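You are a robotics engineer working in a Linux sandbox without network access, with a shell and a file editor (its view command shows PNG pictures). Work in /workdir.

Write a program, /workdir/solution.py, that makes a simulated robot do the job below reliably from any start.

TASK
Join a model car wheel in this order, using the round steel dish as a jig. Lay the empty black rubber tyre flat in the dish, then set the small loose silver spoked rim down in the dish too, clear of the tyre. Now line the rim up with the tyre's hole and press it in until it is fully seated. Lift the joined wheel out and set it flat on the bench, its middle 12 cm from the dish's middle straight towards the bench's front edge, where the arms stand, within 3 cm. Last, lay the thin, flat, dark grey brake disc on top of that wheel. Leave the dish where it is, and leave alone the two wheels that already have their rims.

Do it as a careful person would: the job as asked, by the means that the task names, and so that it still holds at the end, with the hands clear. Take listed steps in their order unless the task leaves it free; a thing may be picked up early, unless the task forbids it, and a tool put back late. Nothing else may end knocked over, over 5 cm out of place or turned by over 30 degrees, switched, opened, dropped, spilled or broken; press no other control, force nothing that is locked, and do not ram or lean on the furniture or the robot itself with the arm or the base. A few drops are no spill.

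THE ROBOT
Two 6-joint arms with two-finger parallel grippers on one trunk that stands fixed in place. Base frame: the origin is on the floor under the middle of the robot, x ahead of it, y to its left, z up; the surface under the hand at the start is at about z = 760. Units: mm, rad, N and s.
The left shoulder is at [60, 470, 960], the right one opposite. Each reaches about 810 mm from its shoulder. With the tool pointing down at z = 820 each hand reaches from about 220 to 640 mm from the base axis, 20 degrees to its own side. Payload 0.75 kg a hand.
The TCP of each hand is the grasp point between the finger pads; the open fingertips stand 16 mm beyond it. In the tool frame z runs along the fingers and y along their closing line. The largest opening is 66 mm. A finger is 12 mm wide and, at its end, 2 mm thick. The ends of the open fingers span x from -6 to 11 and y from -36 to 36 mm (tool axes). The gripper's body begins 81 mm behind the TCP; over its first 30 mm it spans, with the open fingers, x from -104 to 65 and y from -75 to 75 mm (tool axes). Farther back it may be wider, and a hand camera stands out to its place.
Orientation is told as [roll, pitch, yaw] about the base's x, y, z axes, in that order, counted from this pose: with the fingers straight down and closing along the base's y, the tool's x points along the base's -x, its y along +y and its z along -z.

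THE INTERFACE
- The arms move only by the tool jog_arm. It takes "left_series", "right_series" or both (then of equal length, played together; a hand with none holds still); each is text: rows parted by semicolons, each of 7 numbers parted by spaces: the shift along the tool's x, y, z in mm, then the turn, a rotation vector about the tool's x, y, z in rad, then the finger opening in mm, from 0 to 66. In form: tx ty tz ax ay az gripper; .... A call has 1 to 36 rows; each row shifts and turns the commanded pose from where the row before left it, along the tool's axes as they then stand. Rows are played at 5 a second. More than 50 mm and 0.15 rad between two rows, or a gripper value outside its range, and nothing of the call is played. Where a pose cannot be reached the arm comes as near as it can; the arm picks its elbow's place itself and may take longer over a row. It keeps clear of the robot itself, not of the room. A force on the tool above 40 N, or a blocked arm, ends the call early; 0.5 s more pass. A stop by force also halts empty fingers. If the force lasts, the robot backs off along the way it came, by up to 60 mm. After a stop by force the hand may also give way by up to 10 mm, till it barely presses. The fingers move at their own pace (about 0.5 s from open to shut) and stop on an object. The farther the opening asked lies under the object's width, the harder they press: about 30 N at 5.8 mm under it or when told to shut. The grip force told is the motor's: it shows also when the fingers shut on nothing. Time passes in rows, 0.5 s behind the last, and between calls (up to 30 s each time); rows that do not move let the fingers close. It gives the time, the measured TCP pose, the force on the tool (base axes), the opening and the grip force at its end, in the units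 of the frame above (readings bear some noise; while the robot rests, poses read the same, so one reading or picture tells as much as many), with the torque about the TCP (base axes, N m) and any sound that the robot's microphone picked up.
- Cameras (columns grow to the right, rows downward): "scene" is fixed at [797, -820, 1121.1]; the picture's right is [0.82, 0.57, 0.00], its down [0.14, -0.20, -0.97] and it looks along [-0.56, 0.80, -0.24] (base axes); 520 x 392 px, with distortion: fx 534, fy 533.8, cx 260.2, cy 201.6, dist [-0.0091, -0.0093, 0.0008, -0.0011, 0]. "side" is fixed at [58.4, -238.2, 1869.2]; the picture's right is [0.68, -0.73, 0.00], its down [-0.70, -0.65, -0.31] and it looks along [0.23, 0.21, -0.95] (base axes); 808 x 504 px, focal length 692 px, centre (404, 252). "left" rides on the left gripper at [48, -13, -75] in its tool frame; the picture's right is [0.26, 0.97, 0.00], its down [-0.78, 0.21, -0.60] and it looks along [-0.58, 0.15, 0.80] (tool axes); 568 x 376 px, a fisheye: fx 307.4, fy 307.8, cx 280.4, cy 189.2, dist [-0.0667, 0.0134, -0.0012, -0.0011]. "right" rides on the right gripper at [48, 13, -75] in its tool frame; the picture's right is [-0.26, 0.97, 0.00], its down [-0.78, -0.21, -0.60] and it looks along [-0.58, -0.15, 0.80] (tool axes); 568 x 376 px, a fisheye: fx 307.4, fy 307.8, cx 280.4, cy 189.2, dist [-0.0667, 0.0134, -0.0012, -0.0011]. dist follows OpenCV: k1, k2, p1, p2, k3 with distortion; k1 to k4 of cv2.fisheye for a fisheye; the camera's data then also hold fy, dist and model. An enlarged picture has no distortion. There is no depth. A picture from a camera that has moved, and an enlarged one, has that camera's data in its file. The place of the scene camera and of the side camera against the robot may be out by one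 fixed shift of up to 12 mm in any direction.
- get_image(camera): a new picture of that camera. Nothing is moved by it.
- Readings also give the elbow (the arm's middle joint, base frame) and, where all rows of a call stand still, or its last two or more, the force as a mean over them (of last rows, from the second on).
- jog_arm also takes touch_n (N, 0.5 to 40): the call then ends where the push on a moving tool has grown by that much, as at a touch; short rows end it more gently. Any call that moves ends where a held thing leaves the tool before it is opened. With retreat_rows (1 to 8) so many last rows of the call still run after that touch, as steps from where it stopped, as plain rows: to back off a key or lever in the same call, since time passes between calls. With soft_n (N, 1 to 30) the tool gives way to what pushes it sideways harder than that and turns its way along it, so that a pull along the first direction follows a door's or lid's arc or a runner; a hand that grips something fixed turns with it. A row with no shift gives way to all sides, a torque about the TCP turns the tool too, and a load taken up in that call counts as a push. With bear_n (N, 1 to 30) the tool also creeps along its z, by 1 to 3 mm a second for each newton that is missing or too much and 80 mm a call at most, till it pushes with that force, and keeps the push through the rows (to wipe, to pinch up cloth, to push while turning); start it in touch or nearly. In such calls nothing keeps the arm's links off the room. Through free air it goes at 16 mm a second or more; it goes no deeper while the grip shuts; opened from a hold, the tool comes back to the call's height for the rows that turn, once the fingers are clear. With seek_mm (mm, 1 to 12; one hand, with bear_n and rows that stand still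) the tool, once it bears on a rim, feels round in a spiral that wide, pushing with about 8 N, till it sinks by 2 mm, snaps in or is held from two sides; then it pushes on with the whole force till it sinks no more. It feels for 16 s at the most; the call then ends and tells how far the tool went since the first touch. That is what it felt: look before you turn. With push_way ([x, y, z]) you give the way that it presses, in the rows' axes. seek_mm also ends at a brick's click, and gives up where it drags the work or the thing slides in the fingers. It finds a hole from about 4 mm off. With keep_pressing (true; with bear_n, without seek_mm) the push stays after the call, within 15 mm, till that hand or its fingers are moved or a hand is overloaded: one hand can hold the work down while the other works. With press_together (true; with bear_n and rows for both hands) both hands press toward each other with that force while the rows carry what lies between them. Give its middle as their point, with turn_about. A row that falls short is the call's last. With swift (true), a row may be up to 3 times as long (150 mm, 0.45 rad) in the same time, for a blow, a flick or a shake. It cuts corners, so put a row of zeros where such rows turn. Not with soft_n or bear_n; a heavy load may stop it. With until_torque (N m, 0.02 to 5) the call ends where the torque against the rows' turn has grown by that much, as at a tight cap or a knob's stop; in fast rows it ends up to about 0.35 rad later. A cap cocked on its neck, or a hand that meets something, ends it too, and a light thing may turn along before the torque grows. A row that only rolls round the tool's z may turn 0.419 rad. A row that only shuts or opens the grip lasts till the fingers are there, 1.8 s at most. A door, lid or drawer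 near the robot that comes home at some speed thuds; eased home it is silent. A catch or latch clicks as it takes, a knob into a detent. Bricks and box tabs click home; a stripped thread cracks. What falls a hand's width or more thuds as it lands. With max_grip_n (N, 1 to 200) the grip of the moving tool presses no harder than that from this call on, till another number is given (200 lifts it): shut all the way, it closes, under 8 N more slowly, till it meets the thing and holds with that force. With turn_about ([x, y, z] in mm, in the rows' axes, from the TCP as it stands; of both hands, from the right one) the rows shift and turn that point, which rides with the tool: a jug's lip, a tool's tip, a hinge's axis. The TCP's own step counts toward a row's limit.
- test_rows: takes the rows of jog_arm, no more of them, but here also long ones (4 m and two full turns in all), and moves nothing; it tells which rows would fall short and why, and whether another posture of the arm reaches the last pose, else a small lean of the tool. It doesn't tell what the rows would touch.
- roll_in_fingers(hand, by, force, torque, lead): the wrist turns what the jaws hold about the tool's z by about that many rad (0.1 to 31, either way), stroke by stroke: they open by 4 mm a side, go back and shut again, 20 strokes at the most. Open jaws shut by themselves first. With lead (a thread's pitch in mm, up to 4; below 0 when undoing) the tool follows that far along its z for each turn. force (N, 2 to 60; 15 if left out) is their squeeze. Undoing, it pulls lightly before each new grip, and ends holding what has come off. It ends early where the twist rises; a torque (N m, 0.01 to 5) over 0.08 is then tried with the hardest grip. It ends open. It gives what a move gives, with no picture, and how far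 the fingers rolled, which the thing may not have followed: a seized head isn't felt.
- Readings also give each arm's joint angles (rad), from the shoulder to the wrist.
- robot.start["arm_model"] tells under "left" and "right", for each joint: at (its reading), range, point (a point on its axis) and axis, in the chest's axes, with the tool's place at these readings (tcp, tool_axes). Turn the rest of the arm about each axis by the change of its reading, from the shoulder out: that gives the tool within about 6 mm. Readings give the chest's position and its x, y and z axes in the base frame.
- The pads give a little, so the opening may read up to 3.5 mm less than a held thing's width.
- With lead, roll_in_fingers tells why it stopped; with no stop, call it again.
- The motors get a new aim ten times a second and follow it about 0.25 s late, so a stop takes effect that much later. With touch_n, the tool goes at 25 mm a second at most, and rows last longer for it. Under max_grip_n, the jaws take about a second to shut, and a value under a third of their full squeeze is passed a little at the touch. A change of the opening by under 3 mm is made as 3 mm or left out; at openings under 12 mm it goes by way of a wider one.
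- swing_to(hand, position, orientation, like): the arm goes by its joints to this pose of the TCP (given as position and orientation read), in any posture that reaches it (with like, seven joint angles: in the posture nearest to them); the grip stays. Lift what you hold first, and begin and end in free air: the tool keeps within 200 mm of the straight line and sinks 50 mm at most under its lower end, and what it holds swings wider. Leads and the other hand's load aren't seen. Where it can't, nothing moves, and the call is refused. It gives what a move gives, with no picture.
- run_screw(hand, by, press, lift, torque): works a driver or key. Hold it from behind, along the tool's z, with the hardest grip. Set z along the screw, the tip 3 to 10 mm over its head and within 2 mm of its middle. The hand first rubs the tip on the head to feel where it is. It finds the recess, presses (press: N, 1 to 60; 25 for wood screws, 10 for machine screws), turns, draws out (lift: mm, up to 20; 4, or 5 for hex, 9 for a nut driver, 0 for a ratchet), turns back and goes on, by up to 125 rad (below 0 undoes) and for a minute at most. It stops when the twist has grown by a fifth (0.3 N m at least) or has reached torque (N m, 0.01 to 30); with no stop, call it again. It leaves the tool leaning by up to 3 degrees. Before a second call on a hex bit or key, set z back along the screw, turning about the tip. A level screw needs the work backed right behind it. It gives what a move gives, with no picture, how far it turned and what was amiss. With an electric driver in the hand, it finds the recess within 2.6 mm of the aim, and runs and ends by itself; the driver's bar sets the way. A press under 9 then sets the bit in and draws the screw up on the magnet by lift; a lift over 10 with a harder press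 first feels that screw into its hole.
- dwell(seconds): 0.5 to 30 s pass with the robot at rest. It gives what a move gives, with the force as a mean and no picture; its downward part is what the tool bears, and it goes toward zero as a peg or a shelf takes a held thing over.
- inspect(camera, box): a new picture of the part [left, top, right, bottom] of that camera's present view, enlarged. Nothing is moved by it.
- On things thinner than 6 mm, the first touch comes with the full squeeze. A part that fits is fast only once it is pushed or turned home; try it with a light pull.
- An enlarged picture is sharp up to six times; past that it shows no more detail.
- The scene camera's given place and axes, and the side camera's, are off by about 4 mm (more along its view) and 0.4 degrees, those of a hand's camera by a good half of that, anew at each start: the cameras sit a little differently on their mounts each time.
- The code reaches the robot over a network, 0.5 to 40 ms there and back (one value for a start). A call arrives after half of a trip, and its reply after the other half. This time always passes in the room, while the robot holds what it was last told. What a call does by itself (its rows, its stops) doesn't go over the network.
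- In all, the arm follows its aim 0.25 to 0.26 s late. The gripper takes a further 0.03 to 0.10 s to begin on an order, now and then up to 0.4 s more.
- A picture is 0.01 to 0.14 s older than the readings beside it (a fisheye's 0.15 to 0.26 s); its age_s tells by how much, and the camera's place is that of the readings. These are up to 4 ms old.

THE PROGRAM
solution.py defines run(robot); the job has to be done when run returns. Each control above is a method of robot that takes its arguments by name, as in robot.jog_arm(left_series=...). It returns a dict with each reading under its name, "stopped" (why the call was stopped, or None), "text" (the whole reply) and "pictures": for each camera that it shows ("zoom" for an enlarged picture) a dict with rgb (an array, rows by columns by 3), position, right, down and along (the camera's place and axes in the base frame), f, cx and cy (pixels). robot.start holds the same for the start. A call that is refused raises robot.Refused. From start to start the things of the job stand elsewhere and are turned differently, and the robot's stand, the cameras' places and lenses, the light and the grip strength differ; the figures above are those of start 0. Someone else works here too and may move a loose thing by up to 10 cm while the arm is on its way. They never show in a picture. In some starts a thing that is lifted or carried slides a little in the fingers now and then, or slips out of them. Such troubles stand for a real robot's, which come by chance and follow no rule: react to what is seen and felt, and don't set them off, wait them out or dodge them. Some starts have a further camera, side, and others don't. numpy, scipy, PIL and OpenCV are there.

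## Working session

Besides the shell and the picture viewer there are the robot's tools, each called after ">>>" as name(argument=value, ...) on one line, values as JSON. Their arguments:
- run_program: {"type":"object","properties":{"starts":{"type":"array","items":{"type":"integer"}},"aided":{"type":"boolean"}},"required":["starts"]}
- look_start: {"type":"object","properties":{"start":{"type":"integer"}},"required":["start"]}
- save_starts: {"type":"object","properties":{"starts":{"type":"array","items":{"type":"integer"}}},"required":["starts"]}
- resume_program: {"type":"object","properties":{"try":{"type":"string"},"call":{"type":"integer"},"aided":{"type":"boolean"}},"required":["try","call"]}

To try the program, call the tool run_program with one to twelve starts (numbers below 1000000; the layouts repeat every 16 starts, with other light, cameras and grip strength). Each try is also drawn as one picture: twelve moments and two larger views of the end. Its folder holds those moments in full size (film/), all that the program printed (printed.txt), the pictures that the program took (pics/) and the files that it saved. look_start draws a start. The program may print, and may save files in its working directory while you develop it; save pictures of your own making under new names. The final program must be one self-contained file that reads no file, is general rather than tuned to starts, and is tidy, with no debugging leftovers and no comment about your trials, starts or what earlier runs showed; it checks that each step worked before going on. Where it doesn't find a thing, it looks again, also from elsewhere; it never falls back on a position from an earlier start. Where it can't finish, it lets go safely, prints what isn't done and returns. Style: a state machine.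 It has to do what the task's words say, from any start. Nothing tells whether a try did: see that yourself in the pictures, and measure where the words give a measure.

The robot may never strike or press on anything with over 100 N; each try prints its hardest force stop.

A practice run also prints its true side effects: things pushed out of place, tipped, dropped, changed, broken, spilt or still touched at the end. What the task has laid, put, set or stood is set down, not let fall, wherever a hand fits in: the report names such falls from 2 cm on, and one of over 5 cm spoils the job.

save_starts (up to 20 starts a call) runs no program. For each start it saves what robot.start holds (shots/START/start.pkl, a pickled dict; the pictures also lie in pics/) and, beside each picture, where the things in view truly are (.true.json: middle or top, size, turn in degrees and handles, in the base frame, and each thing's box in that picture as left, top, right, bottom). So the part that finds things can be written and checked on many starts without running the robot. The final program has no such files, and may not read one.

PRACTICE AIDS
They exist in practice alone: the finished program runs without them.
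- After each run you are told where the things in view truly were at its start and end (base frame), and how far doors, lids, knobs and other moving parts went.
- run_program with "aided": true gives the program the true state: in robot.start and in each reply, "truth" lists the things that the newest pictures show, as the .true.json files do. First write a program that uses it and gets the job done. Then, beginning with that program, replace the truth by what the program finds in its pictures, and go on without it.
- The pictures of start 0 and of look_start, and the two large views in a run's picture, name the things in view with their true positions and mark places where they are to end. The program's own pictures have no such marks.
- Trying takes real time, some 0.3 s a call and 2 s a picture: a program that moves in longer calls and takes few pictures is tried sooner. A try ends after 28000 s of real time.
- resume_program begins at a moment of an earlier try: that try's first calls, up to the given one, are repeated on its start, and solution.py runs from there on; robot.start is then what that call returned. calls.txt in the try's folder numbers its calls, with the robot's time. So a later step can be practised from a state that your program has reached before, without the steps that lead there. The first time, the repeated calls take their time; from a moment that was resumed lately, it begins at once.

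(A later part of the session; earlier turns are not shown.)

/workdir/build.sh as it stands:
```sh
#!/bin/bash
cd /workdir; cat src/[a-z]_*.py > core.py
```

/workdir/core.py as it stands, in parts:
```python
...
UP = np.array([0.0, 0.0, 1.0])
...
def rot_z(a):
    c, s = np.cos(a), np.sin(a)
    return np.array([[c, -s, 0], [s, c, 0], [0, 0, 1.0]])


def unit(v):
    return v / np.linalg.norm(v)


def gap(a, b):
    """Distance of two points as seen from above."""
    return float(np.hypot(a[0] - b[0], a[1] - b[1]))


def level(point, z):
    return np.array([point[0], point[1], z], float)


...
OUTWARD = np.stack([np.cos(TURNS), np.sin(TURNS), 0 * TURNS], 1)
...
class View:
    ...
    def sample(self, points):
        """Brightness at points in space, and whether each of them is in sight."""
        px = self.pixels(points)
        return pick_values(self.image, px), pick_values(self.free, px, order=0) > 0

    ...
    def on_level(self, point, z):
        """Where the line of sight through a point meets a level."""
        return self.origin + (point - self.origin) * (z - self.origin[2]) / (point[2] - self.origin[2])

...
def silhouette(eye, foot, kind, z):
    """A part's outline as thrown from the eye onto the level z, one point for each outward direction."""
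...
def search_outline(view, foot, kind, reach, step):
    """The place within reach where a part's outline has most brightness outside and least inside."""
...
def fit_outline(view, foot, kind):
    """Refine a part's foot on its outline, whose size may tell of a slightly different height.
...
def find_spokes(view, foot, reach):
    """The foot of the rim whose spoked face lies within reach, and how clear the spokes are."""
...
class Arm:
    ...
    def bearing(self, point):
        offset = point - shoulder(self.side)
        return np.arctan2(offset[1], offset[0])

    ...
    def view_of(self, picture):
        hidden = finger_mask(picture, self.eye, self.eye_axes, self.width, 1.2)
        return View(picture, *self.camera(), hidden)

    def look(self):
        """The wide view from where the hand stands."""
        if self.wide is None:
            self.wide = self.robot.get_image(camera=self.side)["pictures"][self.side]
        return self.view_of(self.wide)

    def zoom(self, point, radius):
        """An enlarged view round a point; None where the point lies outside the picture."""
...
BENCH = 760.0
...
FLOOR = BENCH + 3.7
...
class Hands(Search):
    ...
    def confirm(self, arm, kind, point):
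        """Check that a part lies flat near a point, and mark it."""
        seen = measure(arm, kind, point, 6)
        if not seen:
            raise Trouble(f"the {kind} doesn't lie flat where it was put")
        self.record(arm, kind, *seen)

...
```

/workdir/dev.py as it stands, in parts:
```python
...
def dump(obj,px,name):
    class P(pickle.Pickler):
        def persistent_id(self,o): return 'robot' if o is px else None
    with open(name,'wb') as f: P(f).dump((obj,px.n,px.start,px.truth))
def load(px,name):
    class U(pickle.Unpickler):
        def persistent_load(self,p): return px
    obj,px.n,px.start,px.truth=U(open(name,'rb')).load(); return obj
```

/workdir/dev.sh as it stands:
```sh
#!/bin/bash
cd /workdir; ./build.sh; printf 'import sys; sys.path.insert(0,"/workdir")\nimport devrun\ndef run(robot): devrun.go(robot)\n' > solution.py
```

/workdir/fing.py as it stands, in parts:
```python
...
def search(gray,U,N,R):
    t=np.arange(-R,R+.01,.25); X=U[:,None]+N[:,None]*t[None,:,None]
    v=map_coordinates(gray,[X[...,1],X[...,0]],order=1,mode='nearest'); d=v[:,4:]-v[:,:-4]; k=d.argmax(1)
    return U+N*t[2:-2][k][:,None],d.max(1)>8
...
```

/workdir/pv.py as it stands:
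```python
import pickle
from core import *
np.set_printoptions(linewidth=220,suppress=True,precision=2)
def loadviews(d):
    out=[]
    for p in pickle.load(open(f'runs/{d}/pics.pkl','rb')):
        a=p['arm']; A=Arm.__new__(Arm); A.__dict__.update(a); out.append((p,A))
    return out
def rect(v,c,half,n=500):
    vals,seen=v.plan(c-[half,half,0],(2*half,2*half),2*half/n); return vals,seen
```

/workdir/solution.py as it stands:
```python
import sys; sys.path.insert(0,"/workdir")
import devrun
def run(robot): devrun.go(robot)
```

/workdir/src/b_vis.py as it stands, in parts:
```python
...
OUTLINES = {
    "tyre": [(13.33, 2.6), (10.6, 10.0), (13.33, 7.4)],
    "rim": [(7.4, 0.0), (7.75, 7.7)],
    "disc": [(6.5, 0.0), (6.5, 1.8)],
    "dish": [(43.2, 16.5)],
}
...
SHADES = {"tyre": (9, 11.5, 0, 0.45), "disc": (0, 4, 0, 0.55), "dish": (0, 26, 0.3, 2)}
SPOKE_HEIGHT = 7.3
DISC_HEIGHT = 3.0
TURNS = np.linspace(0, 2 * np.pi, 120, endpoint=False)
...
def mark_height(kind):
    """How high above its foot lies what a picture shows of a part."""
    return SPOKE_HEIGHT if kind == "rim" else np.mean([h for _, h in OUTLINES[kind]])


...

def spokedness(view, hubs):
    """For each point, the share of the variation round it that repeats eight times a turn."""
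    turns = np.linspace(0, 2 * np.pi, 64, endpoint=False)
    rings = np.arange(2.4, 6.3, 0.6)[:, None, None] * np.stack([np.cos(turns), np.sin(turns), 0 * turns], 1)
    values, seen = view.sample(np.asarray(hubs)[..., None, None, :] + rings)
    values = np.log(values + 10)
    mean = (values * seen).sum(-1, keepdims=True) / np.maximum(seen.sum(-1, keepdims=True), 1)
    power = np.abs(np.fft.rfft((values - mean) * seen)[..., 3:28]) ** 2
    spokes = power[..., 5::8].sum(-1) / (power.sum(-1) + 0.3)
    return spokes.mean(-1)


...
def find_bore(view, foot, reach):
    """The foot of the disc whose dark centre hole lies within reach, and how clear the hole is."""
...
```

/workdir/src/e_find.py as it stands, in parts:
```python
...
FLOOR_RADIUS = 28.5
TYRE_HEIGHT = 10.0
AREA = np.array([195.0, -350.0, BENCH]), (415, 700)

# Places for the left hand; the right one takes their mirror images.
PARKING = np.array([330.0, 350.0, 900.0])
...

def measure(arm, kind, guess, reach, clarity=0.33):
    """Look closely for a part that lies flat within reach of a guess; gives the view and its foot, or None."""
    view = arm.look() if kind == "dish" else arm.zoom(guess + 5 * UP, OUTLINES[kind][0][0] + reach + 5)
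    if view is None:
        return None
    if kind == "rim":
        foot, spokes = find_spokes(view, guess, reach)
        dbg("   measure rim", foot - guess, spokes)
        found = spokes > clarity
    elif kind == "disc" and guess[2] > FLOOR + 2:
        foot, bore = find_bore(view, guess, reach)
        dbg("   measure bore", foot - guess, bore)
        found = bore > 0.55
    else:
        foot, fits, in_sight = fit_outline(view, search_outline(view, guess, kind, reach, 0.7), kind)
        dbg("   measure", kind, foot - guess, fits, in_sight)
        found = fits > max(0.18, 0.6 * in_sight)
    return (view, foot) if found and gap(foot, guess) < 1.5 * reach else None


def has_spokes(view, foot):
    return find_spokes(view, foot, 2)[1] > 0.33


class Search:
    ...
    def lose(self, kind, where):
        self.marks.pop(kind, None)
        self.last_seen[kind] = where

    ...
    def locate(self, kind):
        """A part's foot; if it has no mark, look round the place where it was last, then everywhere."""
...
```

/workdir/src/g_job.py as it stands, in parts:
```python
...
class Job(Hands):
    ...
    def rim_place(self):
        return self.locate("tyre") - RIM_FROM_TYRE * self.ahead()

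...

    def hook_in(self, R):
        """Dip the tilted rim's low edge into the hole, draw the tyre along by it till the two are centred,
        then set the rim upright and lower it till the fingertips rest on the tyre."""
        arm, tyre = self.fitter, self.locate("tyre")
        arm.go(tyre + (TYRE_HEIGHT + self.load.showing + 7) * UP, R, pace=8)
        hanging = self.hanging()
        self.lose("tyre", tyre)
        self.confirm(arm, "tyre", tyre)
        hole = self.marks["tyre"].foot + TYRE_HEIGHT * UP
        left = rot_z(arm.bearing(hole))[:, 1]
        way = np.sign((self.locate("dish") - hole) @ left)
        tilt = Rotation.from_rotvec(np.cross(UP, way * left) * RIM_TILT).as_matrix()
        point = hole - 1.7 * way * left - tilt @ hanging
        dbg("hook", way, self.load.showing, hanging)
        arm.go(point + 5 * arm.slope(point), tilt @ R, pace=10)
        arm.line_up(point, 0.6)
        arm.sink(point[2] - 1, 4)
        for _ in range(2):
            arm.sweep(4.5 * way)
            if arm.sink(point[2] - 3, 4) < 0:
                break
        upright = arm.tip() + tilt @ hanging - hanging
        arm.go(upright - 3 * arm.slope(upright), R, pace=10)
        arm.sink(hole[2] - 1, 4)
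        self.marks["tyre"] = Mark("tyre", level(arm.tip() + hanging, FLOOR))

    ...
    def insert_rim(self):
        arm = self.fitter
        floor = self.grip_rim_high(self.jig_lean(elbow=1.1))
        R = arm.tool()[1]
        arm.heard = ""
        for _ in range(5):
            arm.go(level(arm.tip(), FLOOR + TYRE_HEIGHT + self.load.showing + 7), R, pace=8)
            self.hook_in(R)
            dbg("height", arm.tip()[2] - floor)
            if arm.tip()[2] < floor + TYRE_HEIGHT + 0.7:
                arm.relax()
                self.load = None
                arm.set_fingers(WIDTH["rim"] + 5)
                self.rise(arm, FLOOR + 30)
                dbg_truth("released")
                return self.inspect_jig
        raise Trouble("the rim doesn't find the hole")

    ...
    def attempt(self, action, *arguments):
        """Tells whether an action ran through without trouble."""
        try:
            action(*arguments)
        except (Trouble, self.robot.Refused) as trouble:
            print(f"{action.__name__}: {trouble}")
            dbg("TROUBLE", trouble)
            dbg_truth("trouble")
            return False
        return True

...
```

View /workdir/v/m.png

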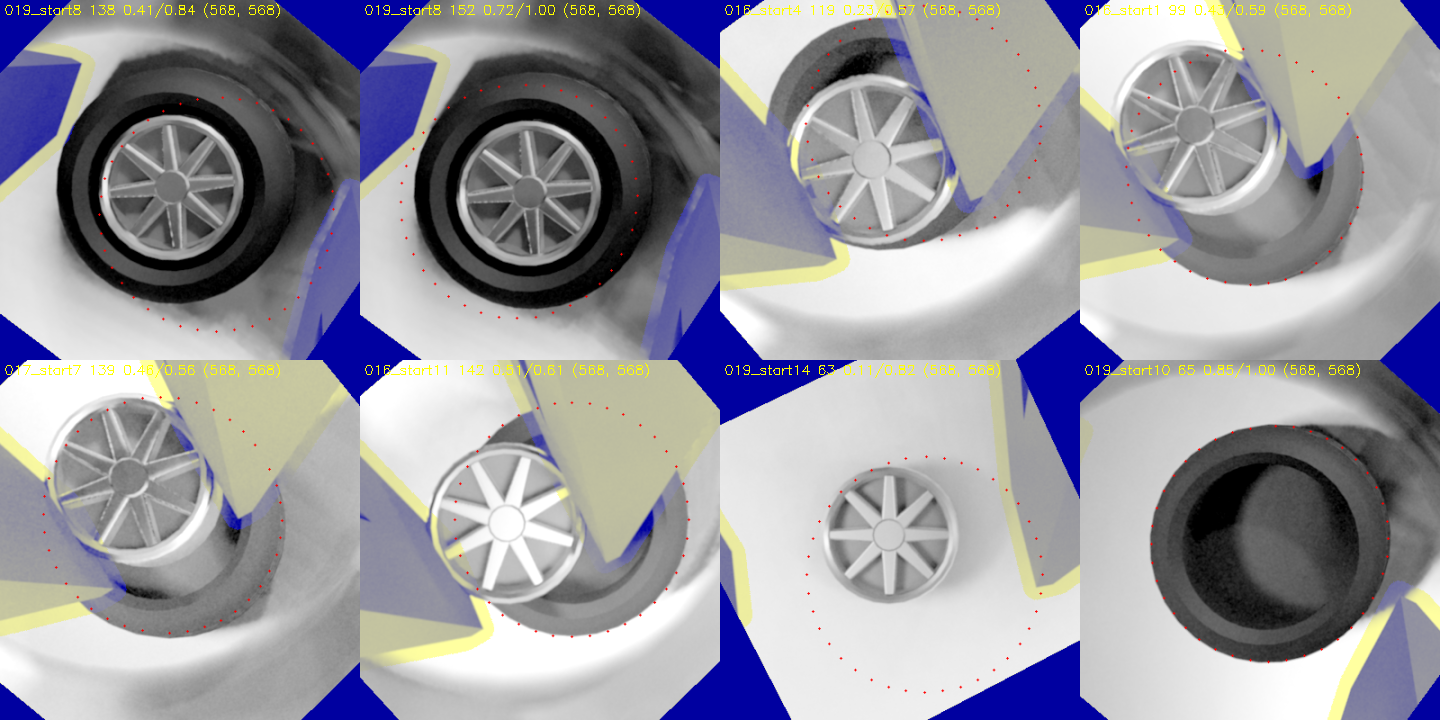

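```bash
cd /workdir && cat > t_ty3.py <<'EOF'
import glob,re,sys
from pv import *
import core; core.dbg=lambda *a:None
cases=[]
for d in sorted(glob.glob('runs/01[679]_start*')):
    L=open(d+'/log.txt').read().split('\n'); st='';ns={}
    for l in L:
        if 'STATE' in l: st=l.split()[-1]
        m=re.search(r'^\[(\d+)\].*measure tyre',l)
        if m: ns[int(m.group(1))]=st
    for p,A in loadviews(d[5:]):
        if p['n'] not in ns or 'tyre' not in p['truth']: continue
        v=A.view_of(p['pic']); pic=p['pic']; h,w=pic['rgb'].shape[:2]
        ray=v.axes@np.array([(w/2-pic['cx'])/pic['f'],(h/2-pic['cy'])/pic['f'],1])
        z=p['truth']['tyre']['centre'][2]-5
        z=BENCH if z<762 else FLOOR if z<765 else z
        g=level(v.on_level(v.origin+ray,z+5),z)
        v.picture={k:x for k,x in pic.items() if k!='rgb'}; v.image=v.image.astype(np.float16)
        cases.append(dict(v=v,g=g,d=d[5:],n=p['n'],st=ns[p['n']]))
pickle.dump(cases,open('tyre_cases.pkl','wb')); print(len(cases))
EOF
python3 t_ty3.py; cat > t_ty4.py <<'EOF'
from pv import *
cases=pickle.load(open('tyre_cases.pkl','rb')); P=[];S=[]
r=np.arange(7,14,0.05)
for c in cases:
    v=c['v']; v.image=v.image.astype(np.float32)
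    if c['st'] not in('lay_tyre','set_wheel','inspect_jig'): continue
    f,fits,s=fit_outline(v,search_outline(v,c['g'],'tyre',4,.7),'tyre')
    if fits<0.93: continue
    vals,seen=v.sample(f+10*UP+r[:,None,None]*OUTWARD); L=np.log(vals+5)
    d=L[6:]-L[:-6]; P.append(np.minimum(np.abs(d),0.3).mean(1)); S.append(np.clip(d,-.3,.3).mean(1))
P=np.array(P);S=np.array(S); print(len(P))
for k in range(0,P.shape[1],3): print('%.2f %.3f %.3f  signed %.3f  p10 %.3f p90 %.3f'%(r[k+3],P[:,k].mean(),np.percentile(P[:,k],10),S[:,k].mean(),*np.percentile(S[:,k],[10,90])))
EOF
python3 t_ty4.py
```

```text
335
112
7.15 0.141 0.067  signed 0.053  p10 -0.066 p90 0.215
7.30 0.129 0.067  signed 0.023  p10 -0.074 p90 0.132
7.45 0.149 0.070  signed 0.017  p10 -0.065 p90 0.151
7.60 0.141 0.070  signed -0.010  p10 -0.071 p90 0.072
7.75 0.151 0.077  signed -0.097  p10 -0.224 p90 0.007
7.90 0.182 0.077  signed -0.137  p10 -0.300 p90 0.004
8.05 0.185 0.080  signed -0.138  p10 -0.300 p90 0.011
8.20 0.176 0.083  signed -0.120  p10 -0.295 p90 0.016
8.35 0.143 0.084  signed -0.062  p10 -0.199 p90 0.025
8.50 0.133 0.087  signed -0.034  p10 -0.126 p90 0.031
8.65 0.126 0.092  signed -0.008  p10 -0.067 p90 0.037
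8.80 0.136 0.101  signed 0.030  p10 -0.013 p90 0.073
8.95 0.176 0.127  signed 0.108  p10 0.049 p90 0.175
9.10 0.229 0.165  signed 0.196  p10 0.108 p90 0.276
9.25 0.227 0.156  signed 0.192  p10 0.077 p90 0.287
9.40 0.149 0.087  signed 0.106  p10 0.018 p90 0.199
9.55 0.068 0.031  signed 0.017  p10 -0.007 p90 0.059
9.70 0.055 0.025  signed 0.008  p10 -0.006 p90 0.029
9.85 0.053 0.026  signed 0.006  p10 -0.006 p90 0.020
10.00 0.052 0.024  signed 0.004  p10 -0.007 p90 0.015
10.15 0.055 0.025  signed 0.010  p10 -0.004 p90 0.027
10.30 0.092 0.042  signed 0.058  p10 0.008 p90 0.106
10.45 0.148 0.110  signed 0.110  p10 0.054 p90 0.173
10.60 0.180 0.123  signed 0.113  p10 0.016 p90 0.212
10.75 0.136 0.077  signed 0.058  p10 -0.022 p90 0.146
10.90 0.081 0.033  signed 0.017  p10 -0.049 p90 0.086
11.05 0.050 0.022  signed 0.012  p10 -0.006 p90 0.040
11.20 0.042 0.020  signed 0.007  p10 -0.003 p90 0.018
11.35 0.041 0.021  signed 0.006  p10 -0.003 p90 0.013
11.50 0.041 0.020  signed 0.007  p10 -0.003 p90 0.019
11.65 0.045 0.021  signed 0.009  p10 -0.010 p90 0.025
11.80 0.054 0.029  signed 0.010  p10 -0.027 p90 0.054
11.95 0.067 0.038  signed 0.013  p10 -0.047 p90 0.078
12.10 0.078 0.046  signed 0.023  p10 -0.046 p90 0.098
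12.25 0.088 0.045  signed 0.038  p10 -0.037 p90 0.113
12.40 0.104 0.046  signed 0.062  p10 -0.026 p90 0.121
12.55 0.129 0.068  signed 0.093  p10 0.035 p90 0.145
12.70 0.153 0.118  signed 0.124  p10 0.080 p90 0.163
12.85 0.161 0.106  signed 0.138  p10 0.080 p90 0.188
13.00 0.151 0.095  signed 0.132  p10 0.068 p90 0.193
13.15 0.126 0.085  signed 0.110  p10 0.055 p90 0.181
13.30 0.102 0.074  signed 0.086  p10 0.048 p90 0.131
13.45 0.086 0.061  signed 0.068  p10 0.037 p90 0.102
13.60 0.074 0.045  signed 0.057  p10 0.030 p90 0.093
13.75 0.065 0.035  signed 0.053  p10 0.023 p90 0.089
```

```bash
cd /workdir && cat > t_ty5.py <<'EOF'
from pv import *
import time
def tyre_edges(view, foot, shifts, width, every=1):
    out = OUTWARD[::every]
    top = foot + 10 * UP
    rings = np.array([top + r * out for r in (9.17, 9.87, 10.57)] + [silhouette(view.origin, foot, "tyre", top[2])[::every]])
    rings = rings + np.asarray(shifts)[..., None, None, :]
    (outside, seen), (inside, seen_too) = view.sample(rings + width * out), view.sample(rings - width * out)
    seen &= seen_too
    inner, band, outer, outline = np.moveaxis(np.clip(np.log((outside + 5) / (inside + 5)), -CAP, CAP) * seen, -2, 0)
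    return (inner + np.abs(outer) - 2 * np.abs(band) + outline).mean(-1) / CAP / 3, seen.mean((-1, -2))
CAP=0.2
def find_tyre(view, foot, reach):
    grid = np.arange(-reach, reach + 0.01, 0.4)
    shifts = np.stack(np.meshgrid(grid, grid, [0]), -1).reshape(-1, 3)
    start = foot + shifts[tyre_edges(view, foot, shifts, 0.35, 3)[0].argmax()]
    sight = unit(start + 10*UP - view.origin)
    steps = np.array([[0.3, 0, 0], [0, 0.3, 0], 2 * sight])
    fit = minimize(lambda x: -tyre_edges(view, x, np.zeros(3), 0.2)[0], start, method="Nelder-Mead",
                   options={"initial_simplex": np.vstack([start, start + steps]), "xatol": 0.05, "fatol": 0.002})
    clarity, in_sight = tyre_edges(view, fit.x, np.zeros(3), 0.2)
    return level(view.on_level(fit.x + 8 * UP, foot[2] + 8), foot[2]), clarity, in_sight, fit.x[2]-foot[2]
cases=pickle.load(open('tyre_cases.pkl','rb')); rng=np.random.default_rng(0); pos=[];neg=[];t0=0
for c in cases:
    v=c['v']; v.image=v.image.astype(np.float32); g=c['g']
    reach=8 if c['st']=='look_round' else 6
    t=time.time(); f,q,s,dz=find_tyre(v,g,reach); t0+=time.time()-t
    f0,fits,s0=fit_outline(v,search_outline(v,g,'tyre',reach,.7),'tyre')
    e=np.nan
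    if c['st'] in('set_wheel','inspect_jig'):
        hub,sp=find_spokes(v,f+1.15*UP,3)
        if sp>.35: e=gap(hub,f)
    pos.append((q/max(s,.3),q,s,dz,fits/max(s0,.3),gap(f,f0),e,np.linalg.norm(v.origin-f),c['d'],c['n'],c['st']))
    a=rng.uniform(0,7); g2=g+rng.uniform(9,20)*np.array([np.cos(a),np.sin(a),0])
    f2,q2,s2,dz2=find_tyre(v,g2,5)
    if gap(f2,f)>1.5: neg.append((q2/max(s2,.3),q2,s2,dz2,gap(f2,f)))
pos.sort(); print('time',t0/len(cases)); print('ratio q sight dz | oldratio gap spokeerr dist')
for r in pos[:24]: print(np.array(r[:8]),*r[8:])
A=np.array([r[:8] for r in pos]); print('ratio pct',np.percentile(A[:,0],[10,25,50,90]),'spoke err',np.nanpercentile(A[:,6],[50,90,100]))
ok=A[:,4]>.9; print('gap to good outline fits',np.percentile(A[ok,5],[50,90,99,100]))
neg.sort(reverse=True); print(len(neg)); print(np.array(neg[:6]))
EOF
python3 t_ty5.py
```

```text
time 0.040389951307382155
ratio q sight dz | oldratio gap spokeerr dist
[ -0.    -0.     1.    -3.35   0.13   8.65    nan 402.95] 019_start15 32 look_round
[  0.     0.     1.    -2.54   0.     8.51    nan 428.1 ] 017_start0 31 look_round
[  0.01   0.01   1.     0.87   0.     8.71    nan 139.22] 017_start7 48 lay_tyre
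[  0.01   0.01   1.    -0.23   0.     0.4     nan 139.06] 019_start15 43 lay_tyre
[  0.02   0.01   0.59   2.55   0.96   8.63    nan 133.2 ] 017_start2 104 insert_rim
[  0.03   0.03   1.    -0.73   0.5    7.53    nan 279.47] 016_start4 22 look_round
[  0.04   0.04   1.    -0.96   0.48   8.27    nan 280.2 ] 017_start2 19 look_round
[  0.05   0.05   1.    -3.61   0.18   7.74    nan 333.83] 016_start1 23 look_round
[  0.05   0.05   1.     1.45   0.15   2.67    nan 361.81] 019_start10 39 look_round
[  0.05   0.05   1.    -0.3    0.82   5.15    nan 275.26] 019_start9 40 look_round
[  0.05   0.05   1.    -0.28   0.12   6.52    nan 379.51] 019_start10 34 look_round
[  0.05   0.05   1.    -1.4    0.47   4.96    nan 285.73] 017_start13 6 look_round
[  0.05   0.05   0.93  -2.54   0.21  12.45    nan 363.51] 019_start12 11 look_round
[  0.06   0.06   1.    -5.74   0.19   4.25    nan 368.91] 016_start1 18 look_round
[  0.06   0.06   1.    -5.93   0.12   2.04    nan 370.18] 016_start7 14 look_round
[  0.06   0.06   1.     3.69   0.75   8.9     nan 293.35] 017_start7 24 look_round
[  0.06   0.06   1.    -0.2    0.37  11.42    nan 287.4 ] 019_start8 40 look_round
[  0.06   0.06   1.    -0.53   0.2   10.44    nan 327.42] 019_start15 35 look_round
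[  0.06   0.06   1.     0.19   0.13   2.14    nan 374.75] 017_start7 37 look_round
[  0.07   0.07   1.    -2.35   0.13   2.95    nan 344.36] 017_start0 36 look_round
[  0.07   0.07   1.    -2.87   0.47   3.82    nan 302.81] 019_start14 14 look_round
[  0.07   0.07   1.    -0.3    0.21  13.85    nan 348.39] 019_start9 33 look_round
[  0.07   0.07   1.    -1.31   0.34   7.92    nan 290.98] 017_start3 34 look_round
[  0.07   0.07   1.    -0.95   0.69   3.13    nan 353.76] 019_start8 32 look_round
ratio pct [0.25 0.45 0.61 0.79] spoke err [0.12 0.58 0.73]
gap to good outline fits [0.1  0.22 0.64 8.63]
333
[[ 0.48  0.48  1.   -7.6   7.39]
 [ 0.44  0.44  1.    0.75  9.07]
 [ 0.23  0.07  0.16  1.55 18.07]
 [ 0.21  0.11  0.53  6.23  9.7 ]
 [ 0.2   0.06  0.19  3.38 17.78]
 [ 0.17  0.17  1.   -1.42  5.02]]
```

```bash
cd /workdir && python3 - <<'EOF'
s=open('t_ty5.py').read()
s=s.replace("for c in cases:\n","for c in cases:\n    if np.linalg.norm(c['v'].origin-c['g'])>200: continue\n").replace("dz2,gap(f2,f)))","dz2,gap(f2,f),q,c['n']))").replace("pos[:24]","pos[:20]")
open('t_ty5.py','w').write(s)
EOF
python3 t_ty5.py; grep -n -B3 -A3 '^\[104\]' runs/017_start2/log.txt | cut -c1-150
```

```text
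time 0.02743837513140778
ratio q sight dz | oldratio gap spokeerr dist
[  0.01   0.01   1.     0.87   0.     8.71    nan 139.22] 017_start7 48 lay_tyre
[  0.01   0.01   1.    -0.23   0.     0.4     nan 139.06] 019_start15 43 lay_tyre
[  0.02   0.01   0.59   2.55   0.96   8.63    nan 133.2 ] 017_start2 104 insert_rim
[  0.11   0.07   0.6   -1.86   0.83   2.72    nan 124.4 ] 017_start7 139 insert_rim
[  0.13   0.07   0.51  -1.51   1.     4.27    nan 132.48] 017_start0 98 insert_rim
[  0.14   0.07   0.51  -0.2    0.88   2.72    nan 124.21] 016_start1 136 insert_rim
[  0.16   0.08   0.49  -0.05   0.98   0.28    nan 132.44] 019_start9 105 insert_rim
[  0.17   0.13   0.8   -0.92   0.87   0.81    nan 125.87] 016_start4 217 lay_disc
[  0.25   0.14   0.56   2.07   0.86   0.87    nan 127.64] 019_start14 98 insert_rim
[  0.25   0.2    0.82  -0.11   0.92   0.38    nan 103.16] 017_start7 66 lay_tyre
[  0.25   0.14   0.58  -0.88   0.68   1.37    nan 124.54] 016_start1 99 insert_rim
[  0.25   0.21   0.83  -0.08   0.97   0.18    nan 107.88] 016_start7 57 lay_tyre
[  0.26   0.12   0.47  -0.7    0.96   0.14    nan 129.39] 016_start4 119 insert_rim
[  0.27   0.13   0.48   0.34   1.     0.2     nan 130.35] 016_start4 136 insert_rim
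[  0.28   0.14   0.48  -0.6    1.     0.12    nan 126.3 ] 019_start15 102 insert_rim
[  0.3    0.15   0.51   1.43   0.92   0.03    nan 122.88] 019_start10 106 insert_rim
[  0.35   0.17   0.49  -0.97   0.98   0.14    nan 125.23] 016_start11 119 insert_rim
[  0.35   0.16   0.46   1.03   0.98   0.52    nan 123.07] 016_start11 162 insert_rim
[  0.36   0.31   0.85   0.03   1.     0.17   0.31 106.1 ] 017_start7 182 set_wheel
[  0.36   0.36   1.     1.34   0.97   0.11    nan 104.7 ] 016_start7 75 lay_tyre
ratio pct [0.38 0.51 0.66 0.81] spoke err [0.11 0.59 0.73]
gap to good outline fits [0.1  0.22 0.63 8.63]
239
[[  0.25   0.07   0.16  -2.35  16.05   0.51 180.  ]
 [  0.22   0.09   0.42   0.01  15.32   0.12 119.  ]
 [  0.2    0.13   0.66   3.34  10.21   0.75  56.  ]
 [  0.17   0.09   0.52  -1.67   9.36   0.48 182.  ]
 [  0.15   0.08   0.51   0.5   19.72   0.61 152.  ]
 [  0.15   0.08   0.51   0.17  14.57   0.14  99.  ]]
70-[99]   settle [1.1 0.3 0.8]
71-[100]   grip rim 14.20
72-[103]    measure rim [-0.4 -0.2 0.0] 0.75
73:[104]    measure tyre [-0.6 -0.2 0.0] 0.42 0.43
74:[104] hook -1.00 7.63 [-0.4 -0.2 -7.6]
75-[114] height 13.60
76-[117]    measure rim [-0.5 -0.3 0.0] 0.79
77-[118]    measure tyre [-1.3 0.4 0.0] 0.48 0.50
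```

```bash
cd /workdir && python3 - <<'EOF'
p='src/b_vis.py'; s=open(p).read()
s=s.replace('''SPOKE_HEIGHT = 7.3
''','''TYRE_HEIGHT = 10.0
TYRE_BAND = (9.17, 9.87, 10.57)
SPOKE_HEIGHT = 7.3
''')
s=s.replace('''def spokedness(view, hubs):''','''def bandedness(view, foot, shifts, width, every=1):
    """For a tyre at each shift from a foot, how clearly its outline and the flat band on its top show."""
    top, out = foot + TYRE_HEIGHT * UP, OUTWARD[::every]
    rings = [top + radius * out for radius in TYRE_BAND] + [silhouette(view.origin, foot, "tyre", top[2])[::every]]
    rings = np.array(rings) + shifts[..., None, None, :]
    outside, seen_outside = view.sample(rings + width * out)
    inside, seen_inside = view.sample(rings - width * out)
    contrast = np.clip(np.log((outside + 5) / (inside + 5)) / 0.2, -1, 1) * (seen_outside & seen_inside)
    inner, middle, outer, outline = np.moveaxis(contrast, -2, 0)
    return (inner + np.abs(outer) - 2 * np.abs(middle) + outline).mean(-1) / 3


def find_band(view, foot, reach):
    """The foot of the tyre within reach, and how clear it is; its mirror image in the dish has no such band."""
    grid = np.arange(-reach, reach + 0.01, 0.4)
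    shifts = np.stack(np.meshgrid(grid, grid, [0]), -1).reshape(-1, 3)
    start = foot + shifts[bandedness(view, foot, shifts, 0.35, 3).argmax()]
    simplex = start + np.array([[0, 0, 0], [0.3, 0, 0], [0, 0.3, 0], 2 * unit(start - view.origin)])
    fit = minimize(lambda x: -bandedness(view, x, np.zeros(3), 0.2), start, method="Nelder-Mead",
                   options={"initial_simplex": simplex, "xatol": 0.05, "fatol": 0.002})
    height = mark_height("tyre")
    return level(view.on_level(fit.x + height * UP, foot[2] + height), foot[2]), -float(fit.fun)


def spokedness(view, hubs):''')
open(p,'w').write(s)

p='src/e_find.py'; s=open(p).read()
s=s.replace('TYRE_HEIGHT = 10.0\n','')
old=s[s.index('def measure('):s.index('def has_spokes')]
new='''def spot(view, kind, guess, reach, clarity):
    """The foot of a part in a close view, or None."""
    if kind == "rim":
        foot, spokes = find_spokes(view, guess, reach)
        dbg("   measure rim", foot - guess, spokes)
        return foot if spokes > clarity else None
    if kind == "disc" and guess[2] > FLOOR + 2:
        foot, bore = find_bore(view, guess, reach)
        dbg("   measure bore", foot - guess, bore)
        return foot if bore > 0.55 else None
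    if kind == "tyre":
        foot, band = find_band(view, guess, reach)
        dbg("   measure band", foot - guess, band)
        if band > 0.2:
            return foot
    foot, fits, in_sight = fit_outline(view, search_outline(view, guess, kind, reach, 0.7), kind)
    dbg("   measure", kind, foot - guess, fits, in_sight)
    return foot if fits > max(0.18, 0.6 * in_sight) else None


def measure(arm, kind, guess, reach, clarity=0.33):
    """Look closely for a part that lies flat within reach of a guess; gives the view and its foot, or None."""
    view = arm.look() if kind == "dish" else arm.zoom(guess + 5 * UP, OUTLINES[kind][0][0] + reach + 5)
    foot = None if view is None else spot(view, kind, guess, reach, clarity)
    return (view, foot) if foot is not None and gap(foot, guess) < 1.5 * reach else None


'''
s=s.replace(old,new); open(p,'w').write(s)

p='src/g_job.py'; s=open(p).read()
old=s[s.index('    def hook_in(self, R):'):s.index('        left = rot_z(arm.bearing(hole))')]
new='''    def approach_hole(self, R):
        """Lift the held rim, look at the tyre from beside it and from above it; gives the middle of its mouth."""
        arm, tyre, beside = self.fitter, self.locate("tyre"), self.rim_place()
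        z = FLOOR + TYRE_HEIGHT + self.load.showing + 7
        arm.go(level(arm.tip(), z), R, pace=8)
        if gap(arm.tip(), beside) > 8:
            arm.go(level(beside, z), R, pace=8)
        self.lose("tyre", tyre)
        self.confirm(arm, "tyre", tyre)
        tyre = self.locate("tyre")
        arm.go(level(tyre, z), R, pace=8)
        seen = measure(arm, "tyre", tyre, 1.6)
        return (seen[1] if seen else tyre) + TYRE_HEIGHT * UP

    def hook_in(self, hole, R):
        """Dip the tilted rim's low edge into the hole, draw the tyre along by it till the two are centred,
        then set the rim upright and lower it till the fingertips rest on the tyre."""
        arm, hanging = self.fitter, self.hanging()
'''
s=s.replace(old,new)
s=s.replace('''            arm.go(level(arm.tip(), FLOOR + TYRE_HEIGHT + self.load.showing + 7), R, pace=8)
            self.hook_in(R)
''','''            self.hook_in(self.approach_hole(R), R)
''')
s=s.replace('print(f"{action.__name__}: {trouble}")','print(f"Setback: {trouble}")')
open(p,'w').write(s)
EOF
./dev.sh; python3 -c "import core"
```

```text
(no output)
```

>>> run_program(starts=[8,24,17,20,22,27], aided=true)

```text
start 8: the program ran to its end; ended at 258 s after 194 calls; force stops 0; side effects: none; picture: runs/020_start8/film.png
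truly, at the start (base frame, mm): front model tyre middle [342.0, 35.0, 765.0], turned -12.0 degrees; steel parts dish middle [465.0, 24.0, 768.0], turned -90.0 degrees; front silver model wheel middle [390.0, 150.0, 764.0], turned -90.0 degrees; bench front strip top [315.0, 100.0, 760.0], turned -90.0 degrees; grey brake disc middle [367.0, -185.0, 762.0], turned 113.0 degrees; red cabin tub middle [506.0, 152.0, 771.0], turned -70.0 degrees; steel tweezers middle [456.0, -200.0, 764.0], turned -90.0 degrees; tweezers leaf middle [451.0, -200.0, 763.0], turned to -0.0 degrees (shut 0.0, open 4.0); small clear bag middle [630.0, 88.0, 763.0]; red car seat middle [625.0, 301.0, 771.0], turned -150.0 degrees; left-hand red intake duct middle [647.0, 265.0, 765.0], turned -52.0 degrees; red headlamp cover pair middle [658.0, 75.0, 761.0], turned -99.0 degrees; toothpick middle [687.0, 80.0, 766.0], turned -171.0 degrees; toothpick middle [698.0, 136.0, 761.0], turned -100.0 degrees; red dashboard middle [693.0, 66.0, 769.0], turned -169.0 degrees; black rear subframe middle [727.0, 91.0, 762.0], turned -110.0 degrees
truly, at the end (base frame, mm): front model tyre middle [345.0, 23.0, 765.0], turned -10.0 degrees; steel parts dish middle [463.0, 25.0, 768.0], turned -90.0 degrees; front silver model wheel middle [345.0, 23.0, 765.0], turned -109.0 degrees; bench front strip top [315.0, 100.0, 760.0], turned -90.0 degrees; grey brake disc middle [347.0, 23.0, 771.0], turned 131.0 degrees; tweezers leaf middle [451.0, -200.0, 763.0], turned to -0.0 degrees (shut 0.0, open 4.0); steel tweezers middle [456.0, -200.0, 764.0], turned -90.0 degrees; grey sanding stick middle [465.0, 500.0, 762.0], turned -86.0 degrees; kit box lid middle [595.0, -382.0, 780.0], turned 0.0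 degrees; red cabin tub middle [506.0, 152.0, 771.0], turned -70.0 degrees; red car seat middle [625.0, 301.0, 771.0], turned -150.0 degrees; clear window piece middle [438.0, -639.0, 767.0], turned -170.0 degrees; open kit box middle [385.0, -665.0, 784.0], turned 180.0 degrees; left-hand red intake duct middle [647.0, 265.0, 765.0], turned -52.0 degrees; rear silver model wheel middle [413.0, -687.0, 767.0], turned -90.0 degrees; rear model tyre middle [413.0, -687.0, 767.0], turned -90.0 degrees
truly, parts that move: tweezers leaf turns from 0 (shut) to 4 (open) degrees: -0 at the start, -0 to -0 on the way, -0 at the end
Setback: the disc isn't where it was
Done.

start 24: the program ran to its end; ended at 259 s after 194 calls; force stops 0; side effects: none; picture: runs/020_start24/film.png
truly, at the start (base frame, mm): front model tyre middle [342.0, 35.0, 765.0], turned -12.0 degrees; steel parts dish middle [465.0, 24.0, 768.0], turned -90.0 degrees; front silver model wheel middle [390.0, 150.0, 764.0], turned -90.0 degrees; bench front strip top [315.0, 100.0, 760.0], turned -90.0 degrees; grey brake disc middle [367.0, -185.0, 762.0], turned 113.0 degrees; steel tweezers middle [456.0, -200.0, 764.0], turned -90.0 degrees; tweezers leaf middle [451.0, -200.0, 763.0], turned to -0.0 degrees (shut 0.0, open 4.0); red cabin tub middle [506.0, 152.0, 771.0], turned -70.0 degrees; small clear bag middle [630.0, 88.0, 763.0]; red car seat middle [625.0, 301.0, 771.0], turned -150.0 degrees; red headlamp cover pair middle [658.0, 75.0, 761.0], turned -99.0 degrees; black chassis pan middle [667.0, -55.0, 770.0], turned -90.0 degrees; left-hand red intake duct middle [647.0, 265.0, 765.0], turned -52.0 degrees; kit box lid middle [595.0, -382.0, 780.0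], turned 0.0 degrees; toothpick middle [687.0, 80.0, 766.0], turned -171.0 degrees; toothpick middle [698.0, 136.0, 761.0], turned -100.0 degrees
truly, at the end (base frame, mm): front model tyre middle [344.0, 25.0, 765.0], turned -7.0 degrees; steel parts dish middle [462.0, 26.0, 768.0], turned -88.0 degrees; front silver model wheel middle [344.0, 25.0, 765.0], turned -105.0 degrees; bench front strip top [315.0, 100.0, 760.0], turned -90.0 degrees; grey brake disc middle [344.0, 25.0, 771.0], turned 132.0 degrees; tweezers leaf middle [451.0, -200.0, 763.0], turned to -0.0 degrees (shut 0.0, open 4.0); steel tweezers middle [456.0, -200.0, 764.0], turned -90.0 degrees; grey sanding stick middle [465.0, 500.0, 762.0], turned -86.0 degrees; kit box lid middle [595.0, -382.0, 780.0], turned 0.0 degrees; red cabin tub middle [506.0, 152.0, 771.0], turned -70.0 degrees; red car seat middle [625.0, 301.0, 771.0], turned -150.0 degrees; clear window piece middle [438.0, -639.0, 767.0], turned -170.0 degrees; open kit box middle [385.0, -665.0, 784.0], turned 180.0 degrees; left-hand red intake duct middle [647.0, 265.0, 765.0], turned -52.0 degrees; rear silver model wheel middle [413.0, -687.0, 767.0], turned -90.0 degrees; red body shell middle [345.0, -711.0, 782.0], turned -92.0 degrees
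truly, parts that move: tweezers leaf turns from 0 (shut) to 4 (open) degrees: -0 at the start, -0 to -0 on the way, -0 at the end
Setback: the disc isn't where it was
Done.

start 17: the program ran to its end; ended at 1629 s after 1317 calls; force stops 0; side effects: tyre/cap doesn't lie flat; picture: runs/020_start17/film.png
truly, at the start (base frame, mm): front model tyre middle [284.0, 70.0, 765.0], turned -80.0 degrees; steel parts dish middle [490.0, -72.0, 768.0], turned -90.0 degrees; front silver model wheel middle [390.0, 100.0, 764.0], turned -90.0 degrees; bench front strip top [315.0, 50.0, 760.0], turned -90.0 degrees; grey brake disc middle [436.0, -157.0, 762.0], turned 32.0 degrees; steel tweezers middle [456.0, -250.0, 764.0], turned -90.0 degrees; tweezers leaf middle [451.0, -250.0, 763.0], turned to -0.0 degrees (shut 0.0, open 4.0); red cabin tub middle [506.0, 102.0, 771.0], turned -70.0 degrees; black chassis pan middle [667.0, -105.0, 770.0], turned -90.0 degrees; red car seat middle [625.0, 251.0, 771.0], turned -150.0 degrees; small clear bag middle [630.0, 38.0, 763.0]; left-hand red intake duct middle [647.0, 215.0, 765.0], turned -52.0 degrees; grey sanding stick middle [465.0, 450.0, 762.0], turned -86.0 degrees; kit box lid middle [595.0, -432.0, 780.0], turned 0.0 degrees; red headlamp cover pair middle [658.0, 25.0, 761.0], turned -99.0 degrees
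truly, at the end (base frame, mm): front model tyre middle [489.0, -78.0, 769.0], turned -106.0 degrees; steel parts dish middle [487.0, -78.0, 768.0], turned -91.0 degrees; front silver model wheel middle [476.0, -102.0, 771.0], turned -113.0 degrees; bench front strip top [315.0, 50.0, 760.0], turned -90.0 degrees; grey brake disc middle [436.0, -157.0, 762.0], turned 32.0 degrees; tweezers leaf middle [451.0, -250.0, 763.0], turned to -0.0 degrees (shut 0.0, open 4.0); steel tweezers middle [456.0, -250.0, 764.0], turned -90.0 degrees; grey sanding stick middle [465.0, 450.0, 762.0], turned -86.0 degrees; kit box lid middle [595.0, -432.0, 780.0], turned 0.0 degrees; red cabin tub middle [506.0, 102.0, 771.0], turned -70.0 degrees; red car seat middle [625.0, 251.0, 771.0], turned -150.0 degrees; steel paint stirrer middle [532.0, 628.0, 761.0], turned 0.0 degrees; left-hand red intake duct middle [647.0, 215.0, 765.0], turned -52.0 degrees; blue decal card middle [675.0, 425.0, 760.0], turned -90.0 degrees; open kit box middle [385.0, -715.0, 784.0], turned 180.0 degrees; yellow cement brush middle [551.0, 656.0, 763.0], turned 3.0 degrees
truly, parts that move: tweezers leaf turns from 0 (shut) to 4 (open) degrees: -0 at the start, -0 to -0 on the way, -0 at the end
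Setback: the rim doesn't find the hole
Setback: the rim is nowhere to be seen
Setback: the rim is nowhere to be seen
Setback: the rim is nowhere to be seen
Setback: the rim is nowhere to be seen
Setback: the rim is nowhere to be seen
Setback: the rim is nowhere to be seen
Setback: the rim is nowhere to be seen
Setback: the rim is nowhere to be seen
Setback: the rim is nowhere to be seen
Setback: the rim is nowhere to be seen
Setback: the rim is nowhere to be seen
Setback: the rim is nowhere to be seen
Setback: the rim is nowhere to be seen
Not done: laying the tyre in the dish; setting the rim beside it; pressing the rim in; setting the wheel on the bench; laying the disc on the wheel.

start 20: the program ran to its end; ended at 217 s after 170 calls; force stops 1, the hardest at 40 N; side effects: none; picture: runs/020_start20/film.png
truly, at the start (base frame, mm): front model tyre middle [352.0, 19.0, 765.0], turned -127.0 degrees; steel parts dish middle [473.0, -11.0, 768.0], turned -90.0 degrees; front silver model wheel middle [390.0, 100.0, 764.0], turned -90.0 degrees; bench front strip top [315.0, 50.0, 760.0], turned -90.0 degrees; grey brake disc middle [347.0, -200.0, 762.0], turned 117.0 degrees; tweezers leaf middle [451.0, -250.0, 763.0], turned to -0.0 degrees (shut 0.0, open 4.0); steel tweezers middle [456.0, -250.0, 764.0], turned -90.0 degrees; red cabin tub middle [506.0, 102.0, 771.0], turned -70.0 degrees; kit box lid middle [595.0, -432.0, 780.0], turned 0.0 degrees; black chassis pan middle [667.0, -105.0, 770.0], turned -90.0 degrees; red car seat middle [625.0, 251.0, 771.0], turned -150.0 degrees; instruction sheet middle [704.0, -237.0, 760.0], its own corners [[576.0, -146.0, 760.0], [575.0, -328.0, 760.0], [832.0, -329.0, 760.0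], [833.0, -147.0, 760.0]], 100% lying open; small clear bag middle [630.0, 38.0, 763.0]; left-hand red intake duct middle [647.0, 215.0, 765.0], turned -52.0 degrees; model engine middle [718.0, -107.0, 774.0], turned -90.0 degrees; red headlamp cover pair middle [658.0, 25.0, 761.0], turned -99.0 degrees
truly, at the end (base frame, mm): front model tyre middle [354.0, -16.0, 765.0], turned -124.0 degrees; steel parts dish middle [474.0, -17.0, 768.0], turned -91.0 degrees; front silver model wheel middle [354.0, -16.0, 765.0], turned -118.0 degrees; bench front strip top [315.0, 50.0, 760.0], turned -90.0 degrees; grey brake disc middle [353.0, -14.0, 771.0], turned 128.0 degrees; tweezers leaf middle [451.0, -250.0, 763.0], turned to -0.0 degrees (shut 0.0, open 4.0); steel tweezers middle [456.0, -250.0, 764.0], turned -90.0 degrees; grey sanding stick middle [465.0, 450.0, 762.0], turned -86.0 degrees; kit box lid middle [595.0, -432.0, 780.0], turned 0.0 degrees; red cabin tub middle [506.0, 102.0, 771.0], turned -70.0 degrees; red car seat middle [625.0, 251.0, 771.0], turned -150.0 degrees; left-hand red intake duct middle [647.0, 215.0, 765.0], turned -52.0 degrees; clear window piece middle [438.0, -689.0, 767.0], turned -170.0 degrees; steel paint stirrer middle [532.0, 628.0, 761.0], turned 0.0 degrees; blue decal card middle [675.0, 425.0, 760.0], turned -90.0 degrees; open kit box middle [385.0, -715.0, 784.0], turned 180.0 degrees
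truly, parts that move: tweezers leaf turns from 0 (shut) to 4 (open) degrees: -0 at the start, -0 to -0 on the way, -0 at the end
Done.

start 22: the program ran to its end; ended at 220 s after 173 calls; force stops 1, the hardest at 40 N; side effects: none; picture: runs/020_start22/film.png
truly, at the start (base frame, mm): front model tyre middle [363.0, 20.0, 765.0], turned -63.0 degrees; steel parts dish middle [483.0, -64.0, 768.0], turned -90.0 degrees; front silver model wheel middle [390.0, 100.0, 764.0], turned -90.0 degrees; bench front strip top [315.0, 50.0, 760.0], turned -90.0 degrees; grey brake disc middle [304.0, -171.0, 762.0], turned -132.0 degrees; red cabin tub middle [506.0, 102.0, 771.0], turned -70.0 degrees; red car seat middle [625.0, 251.0, 771.0], turned -150.0 degrees; steel tweezers middle [456.0, -250.0, 764.0], turned -90.0 degrees; tweezers leaf middle [451.0, -250.0, 763.0], turned to -0.0 degrees (shut 0.0, open 4.0); small clear bag middle [630.0, 38.0, 763.0]; left-hand red intake duct middle [647.0, 215.0, 765.0], turned -52.0 degrees; red headlamp cover pair middle [658.0, 25.0, 761.0], turned -99.0 degrees; grey sanding stick middle [465.0, 450.0, 762.0], turned -86.0 degrees; toothpick middle [698.0, 86.0, 761.0], turned -100.0 degrees; toothpick middle [687.0, 30.0, 766.0], turned -171.0 degrees; right-hand red intake duct middle [691.0, 251.0, 766.0], turned -64.0 degrees
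truly, at the end (base frame, mm): front model tyre middle [361.0, -68.0, 765.0], turned -69.0 degrees; steel parts dish middle [481.0, -67.0, 768.0], turned -91.0 degrees; front silver model wheel middle [361.0, -68.0, 765.0], turned -102.0 degrees; bench front strip top [315.0, 50.0, 760.0], turned -90.0 degrees; grey brake disc middle [363.0, -67.0, 771.0], turned -131.0 degrees; tweezers leaf middle [451.0, -250.0, 763.0], turned to -0.0 degrees (shut 0.0, open 4.0); steel tweezers middle [456.0, -250.0, 764.0], turned -90.0 degrees; grey sanding stick middle [465.0, 450.0, 762.0], turned -86.0 degrees; kit box lid middle [595.0, -432.0, 780.0], turned 0.0 degrees; red cabin tub middle [506.0, 102.0, 771.0], turned -70.0 degrees; red car seat middle [625.0, 251.0, 771.0], turned -150.0 degrees; left-hand red intake duct middle [647.0, 215.0, 765.0], turned -52.0 degrees; steel paint stirrer middle [532.0, 628.0, 761.0], turned 0.0 degrees; clear window piece middle [438.0, -689.0, 767.0], turned -170.0 degrees; blue decal card middle [675.0, 425.0, 760.0], turned -90.0 degrees; race number decal middle [681.0, 411.0, 761.0], turned -90.0 degrees
truly, parts that move: tweezers leaf turns from 0 (shut) to 4 (open) degrees: -0 at the start, -0 to -0 on the way, -0 at the end
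Done.

start 27: the program ran to its end; ended at 316 s after 237 calls; force stops 0; side effects: none; picture: runs/020_start27/film.png
truly, at the start (base frame, mm): front model tyre middle [418.0, -16.0, 765.0], turned 4.0 degrees; steel parts dish middle [538.0, -13.0, 768.0], turned -90.0 degrees; front silver model wheel middle [440.0, 150.0, 764.0], turned -90.0 degrees; bench front strip top [365.0, 100.0, 760.0], turned -90.0 degrees; grey brake disc middle [342.0, -112.0, 762.0], turned -14.0 degrees; tweezers leaf middle [501.0, -200.0, 763.0], turned to -0.0 degrees (shut 0.0, open 4.0); steel tweezers middle [506.0, -200.0, 764.0], turned -90.0 degrees; red cabin tub middle [556.0, 152.0, 771.0], turned -70.0 degrees; kit box lid middle [645.0, -382.0, 780.0], turned 0.0 degrees; black chassis pan middle [717.0, -55.0, 770.0], turned -90.0 degrees; instruction sheet middle [754.0, -187.0, 760.0], its own corners [[626.0, -96.0, 760.0], [625.0, -278.0, 760.0], [882.0, -279.0, 760.0], [883.0, -97.0, 760.0]], 100% lying open; small clear bag middle [680.0, 88.0, 763.0]
truly, at the end (base frame, mm): front model tyre middle [423.0, -17.0, 765.0], turned -3.0 degrees; steel parts dish middle [543.0, -18.0, 768.0], turned -91.0 degrees; front silver model wheel middle [423.0, -17.0, 765.0], turned -122.0 degrees; bench front strip top [365.0, 100.0, 760.0], turned -90.0 degrees; grey brake disc middle [424.0, -16.0, 771.0], turned -15.0 degrees; tweezers leaf middle [501.0, -200.0, 763.0], turned to -0.0 degrees (shut 0.0, open 4.0); steel tweezers middle [506.0, -200.0, 764.0], turned -90.0 degrees; grey sanding stick middle [515.0, 500.0, 762.0], turned -86.0 degrees; red cabin tub middle [556.0, 152.0, 771.0], turned -70.0 degrees; kit box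 lid middle [645.0, -382.0, 780.0], turned 0.0 degrees; clear window piece middle [488.0, -639.0, 767.0], turned -170.0 degrees; open kit box middle [435.0, -665.0, 784.0], turned 180.0 degrees; red car seat middle [675.0, 301.0, 771.0], turned -150.0 degrees; red body shell middle [395.0, -711.0, 782.0], turned -92.0 degrees; rear silver model wheel middle [463.0, -687.0, 767.0], turned -90.0 degrees; rear model tyre middle [463.0, -687.0, 767.0], turned -90.0 degrees
truly, parts that move: tweezers leaf turns from 0 (shut) to 4 (open) degrees: -0 at the start, -0 to -0 on the way, -0 at the end
Setback: the fingers missed the rim
Done.
```

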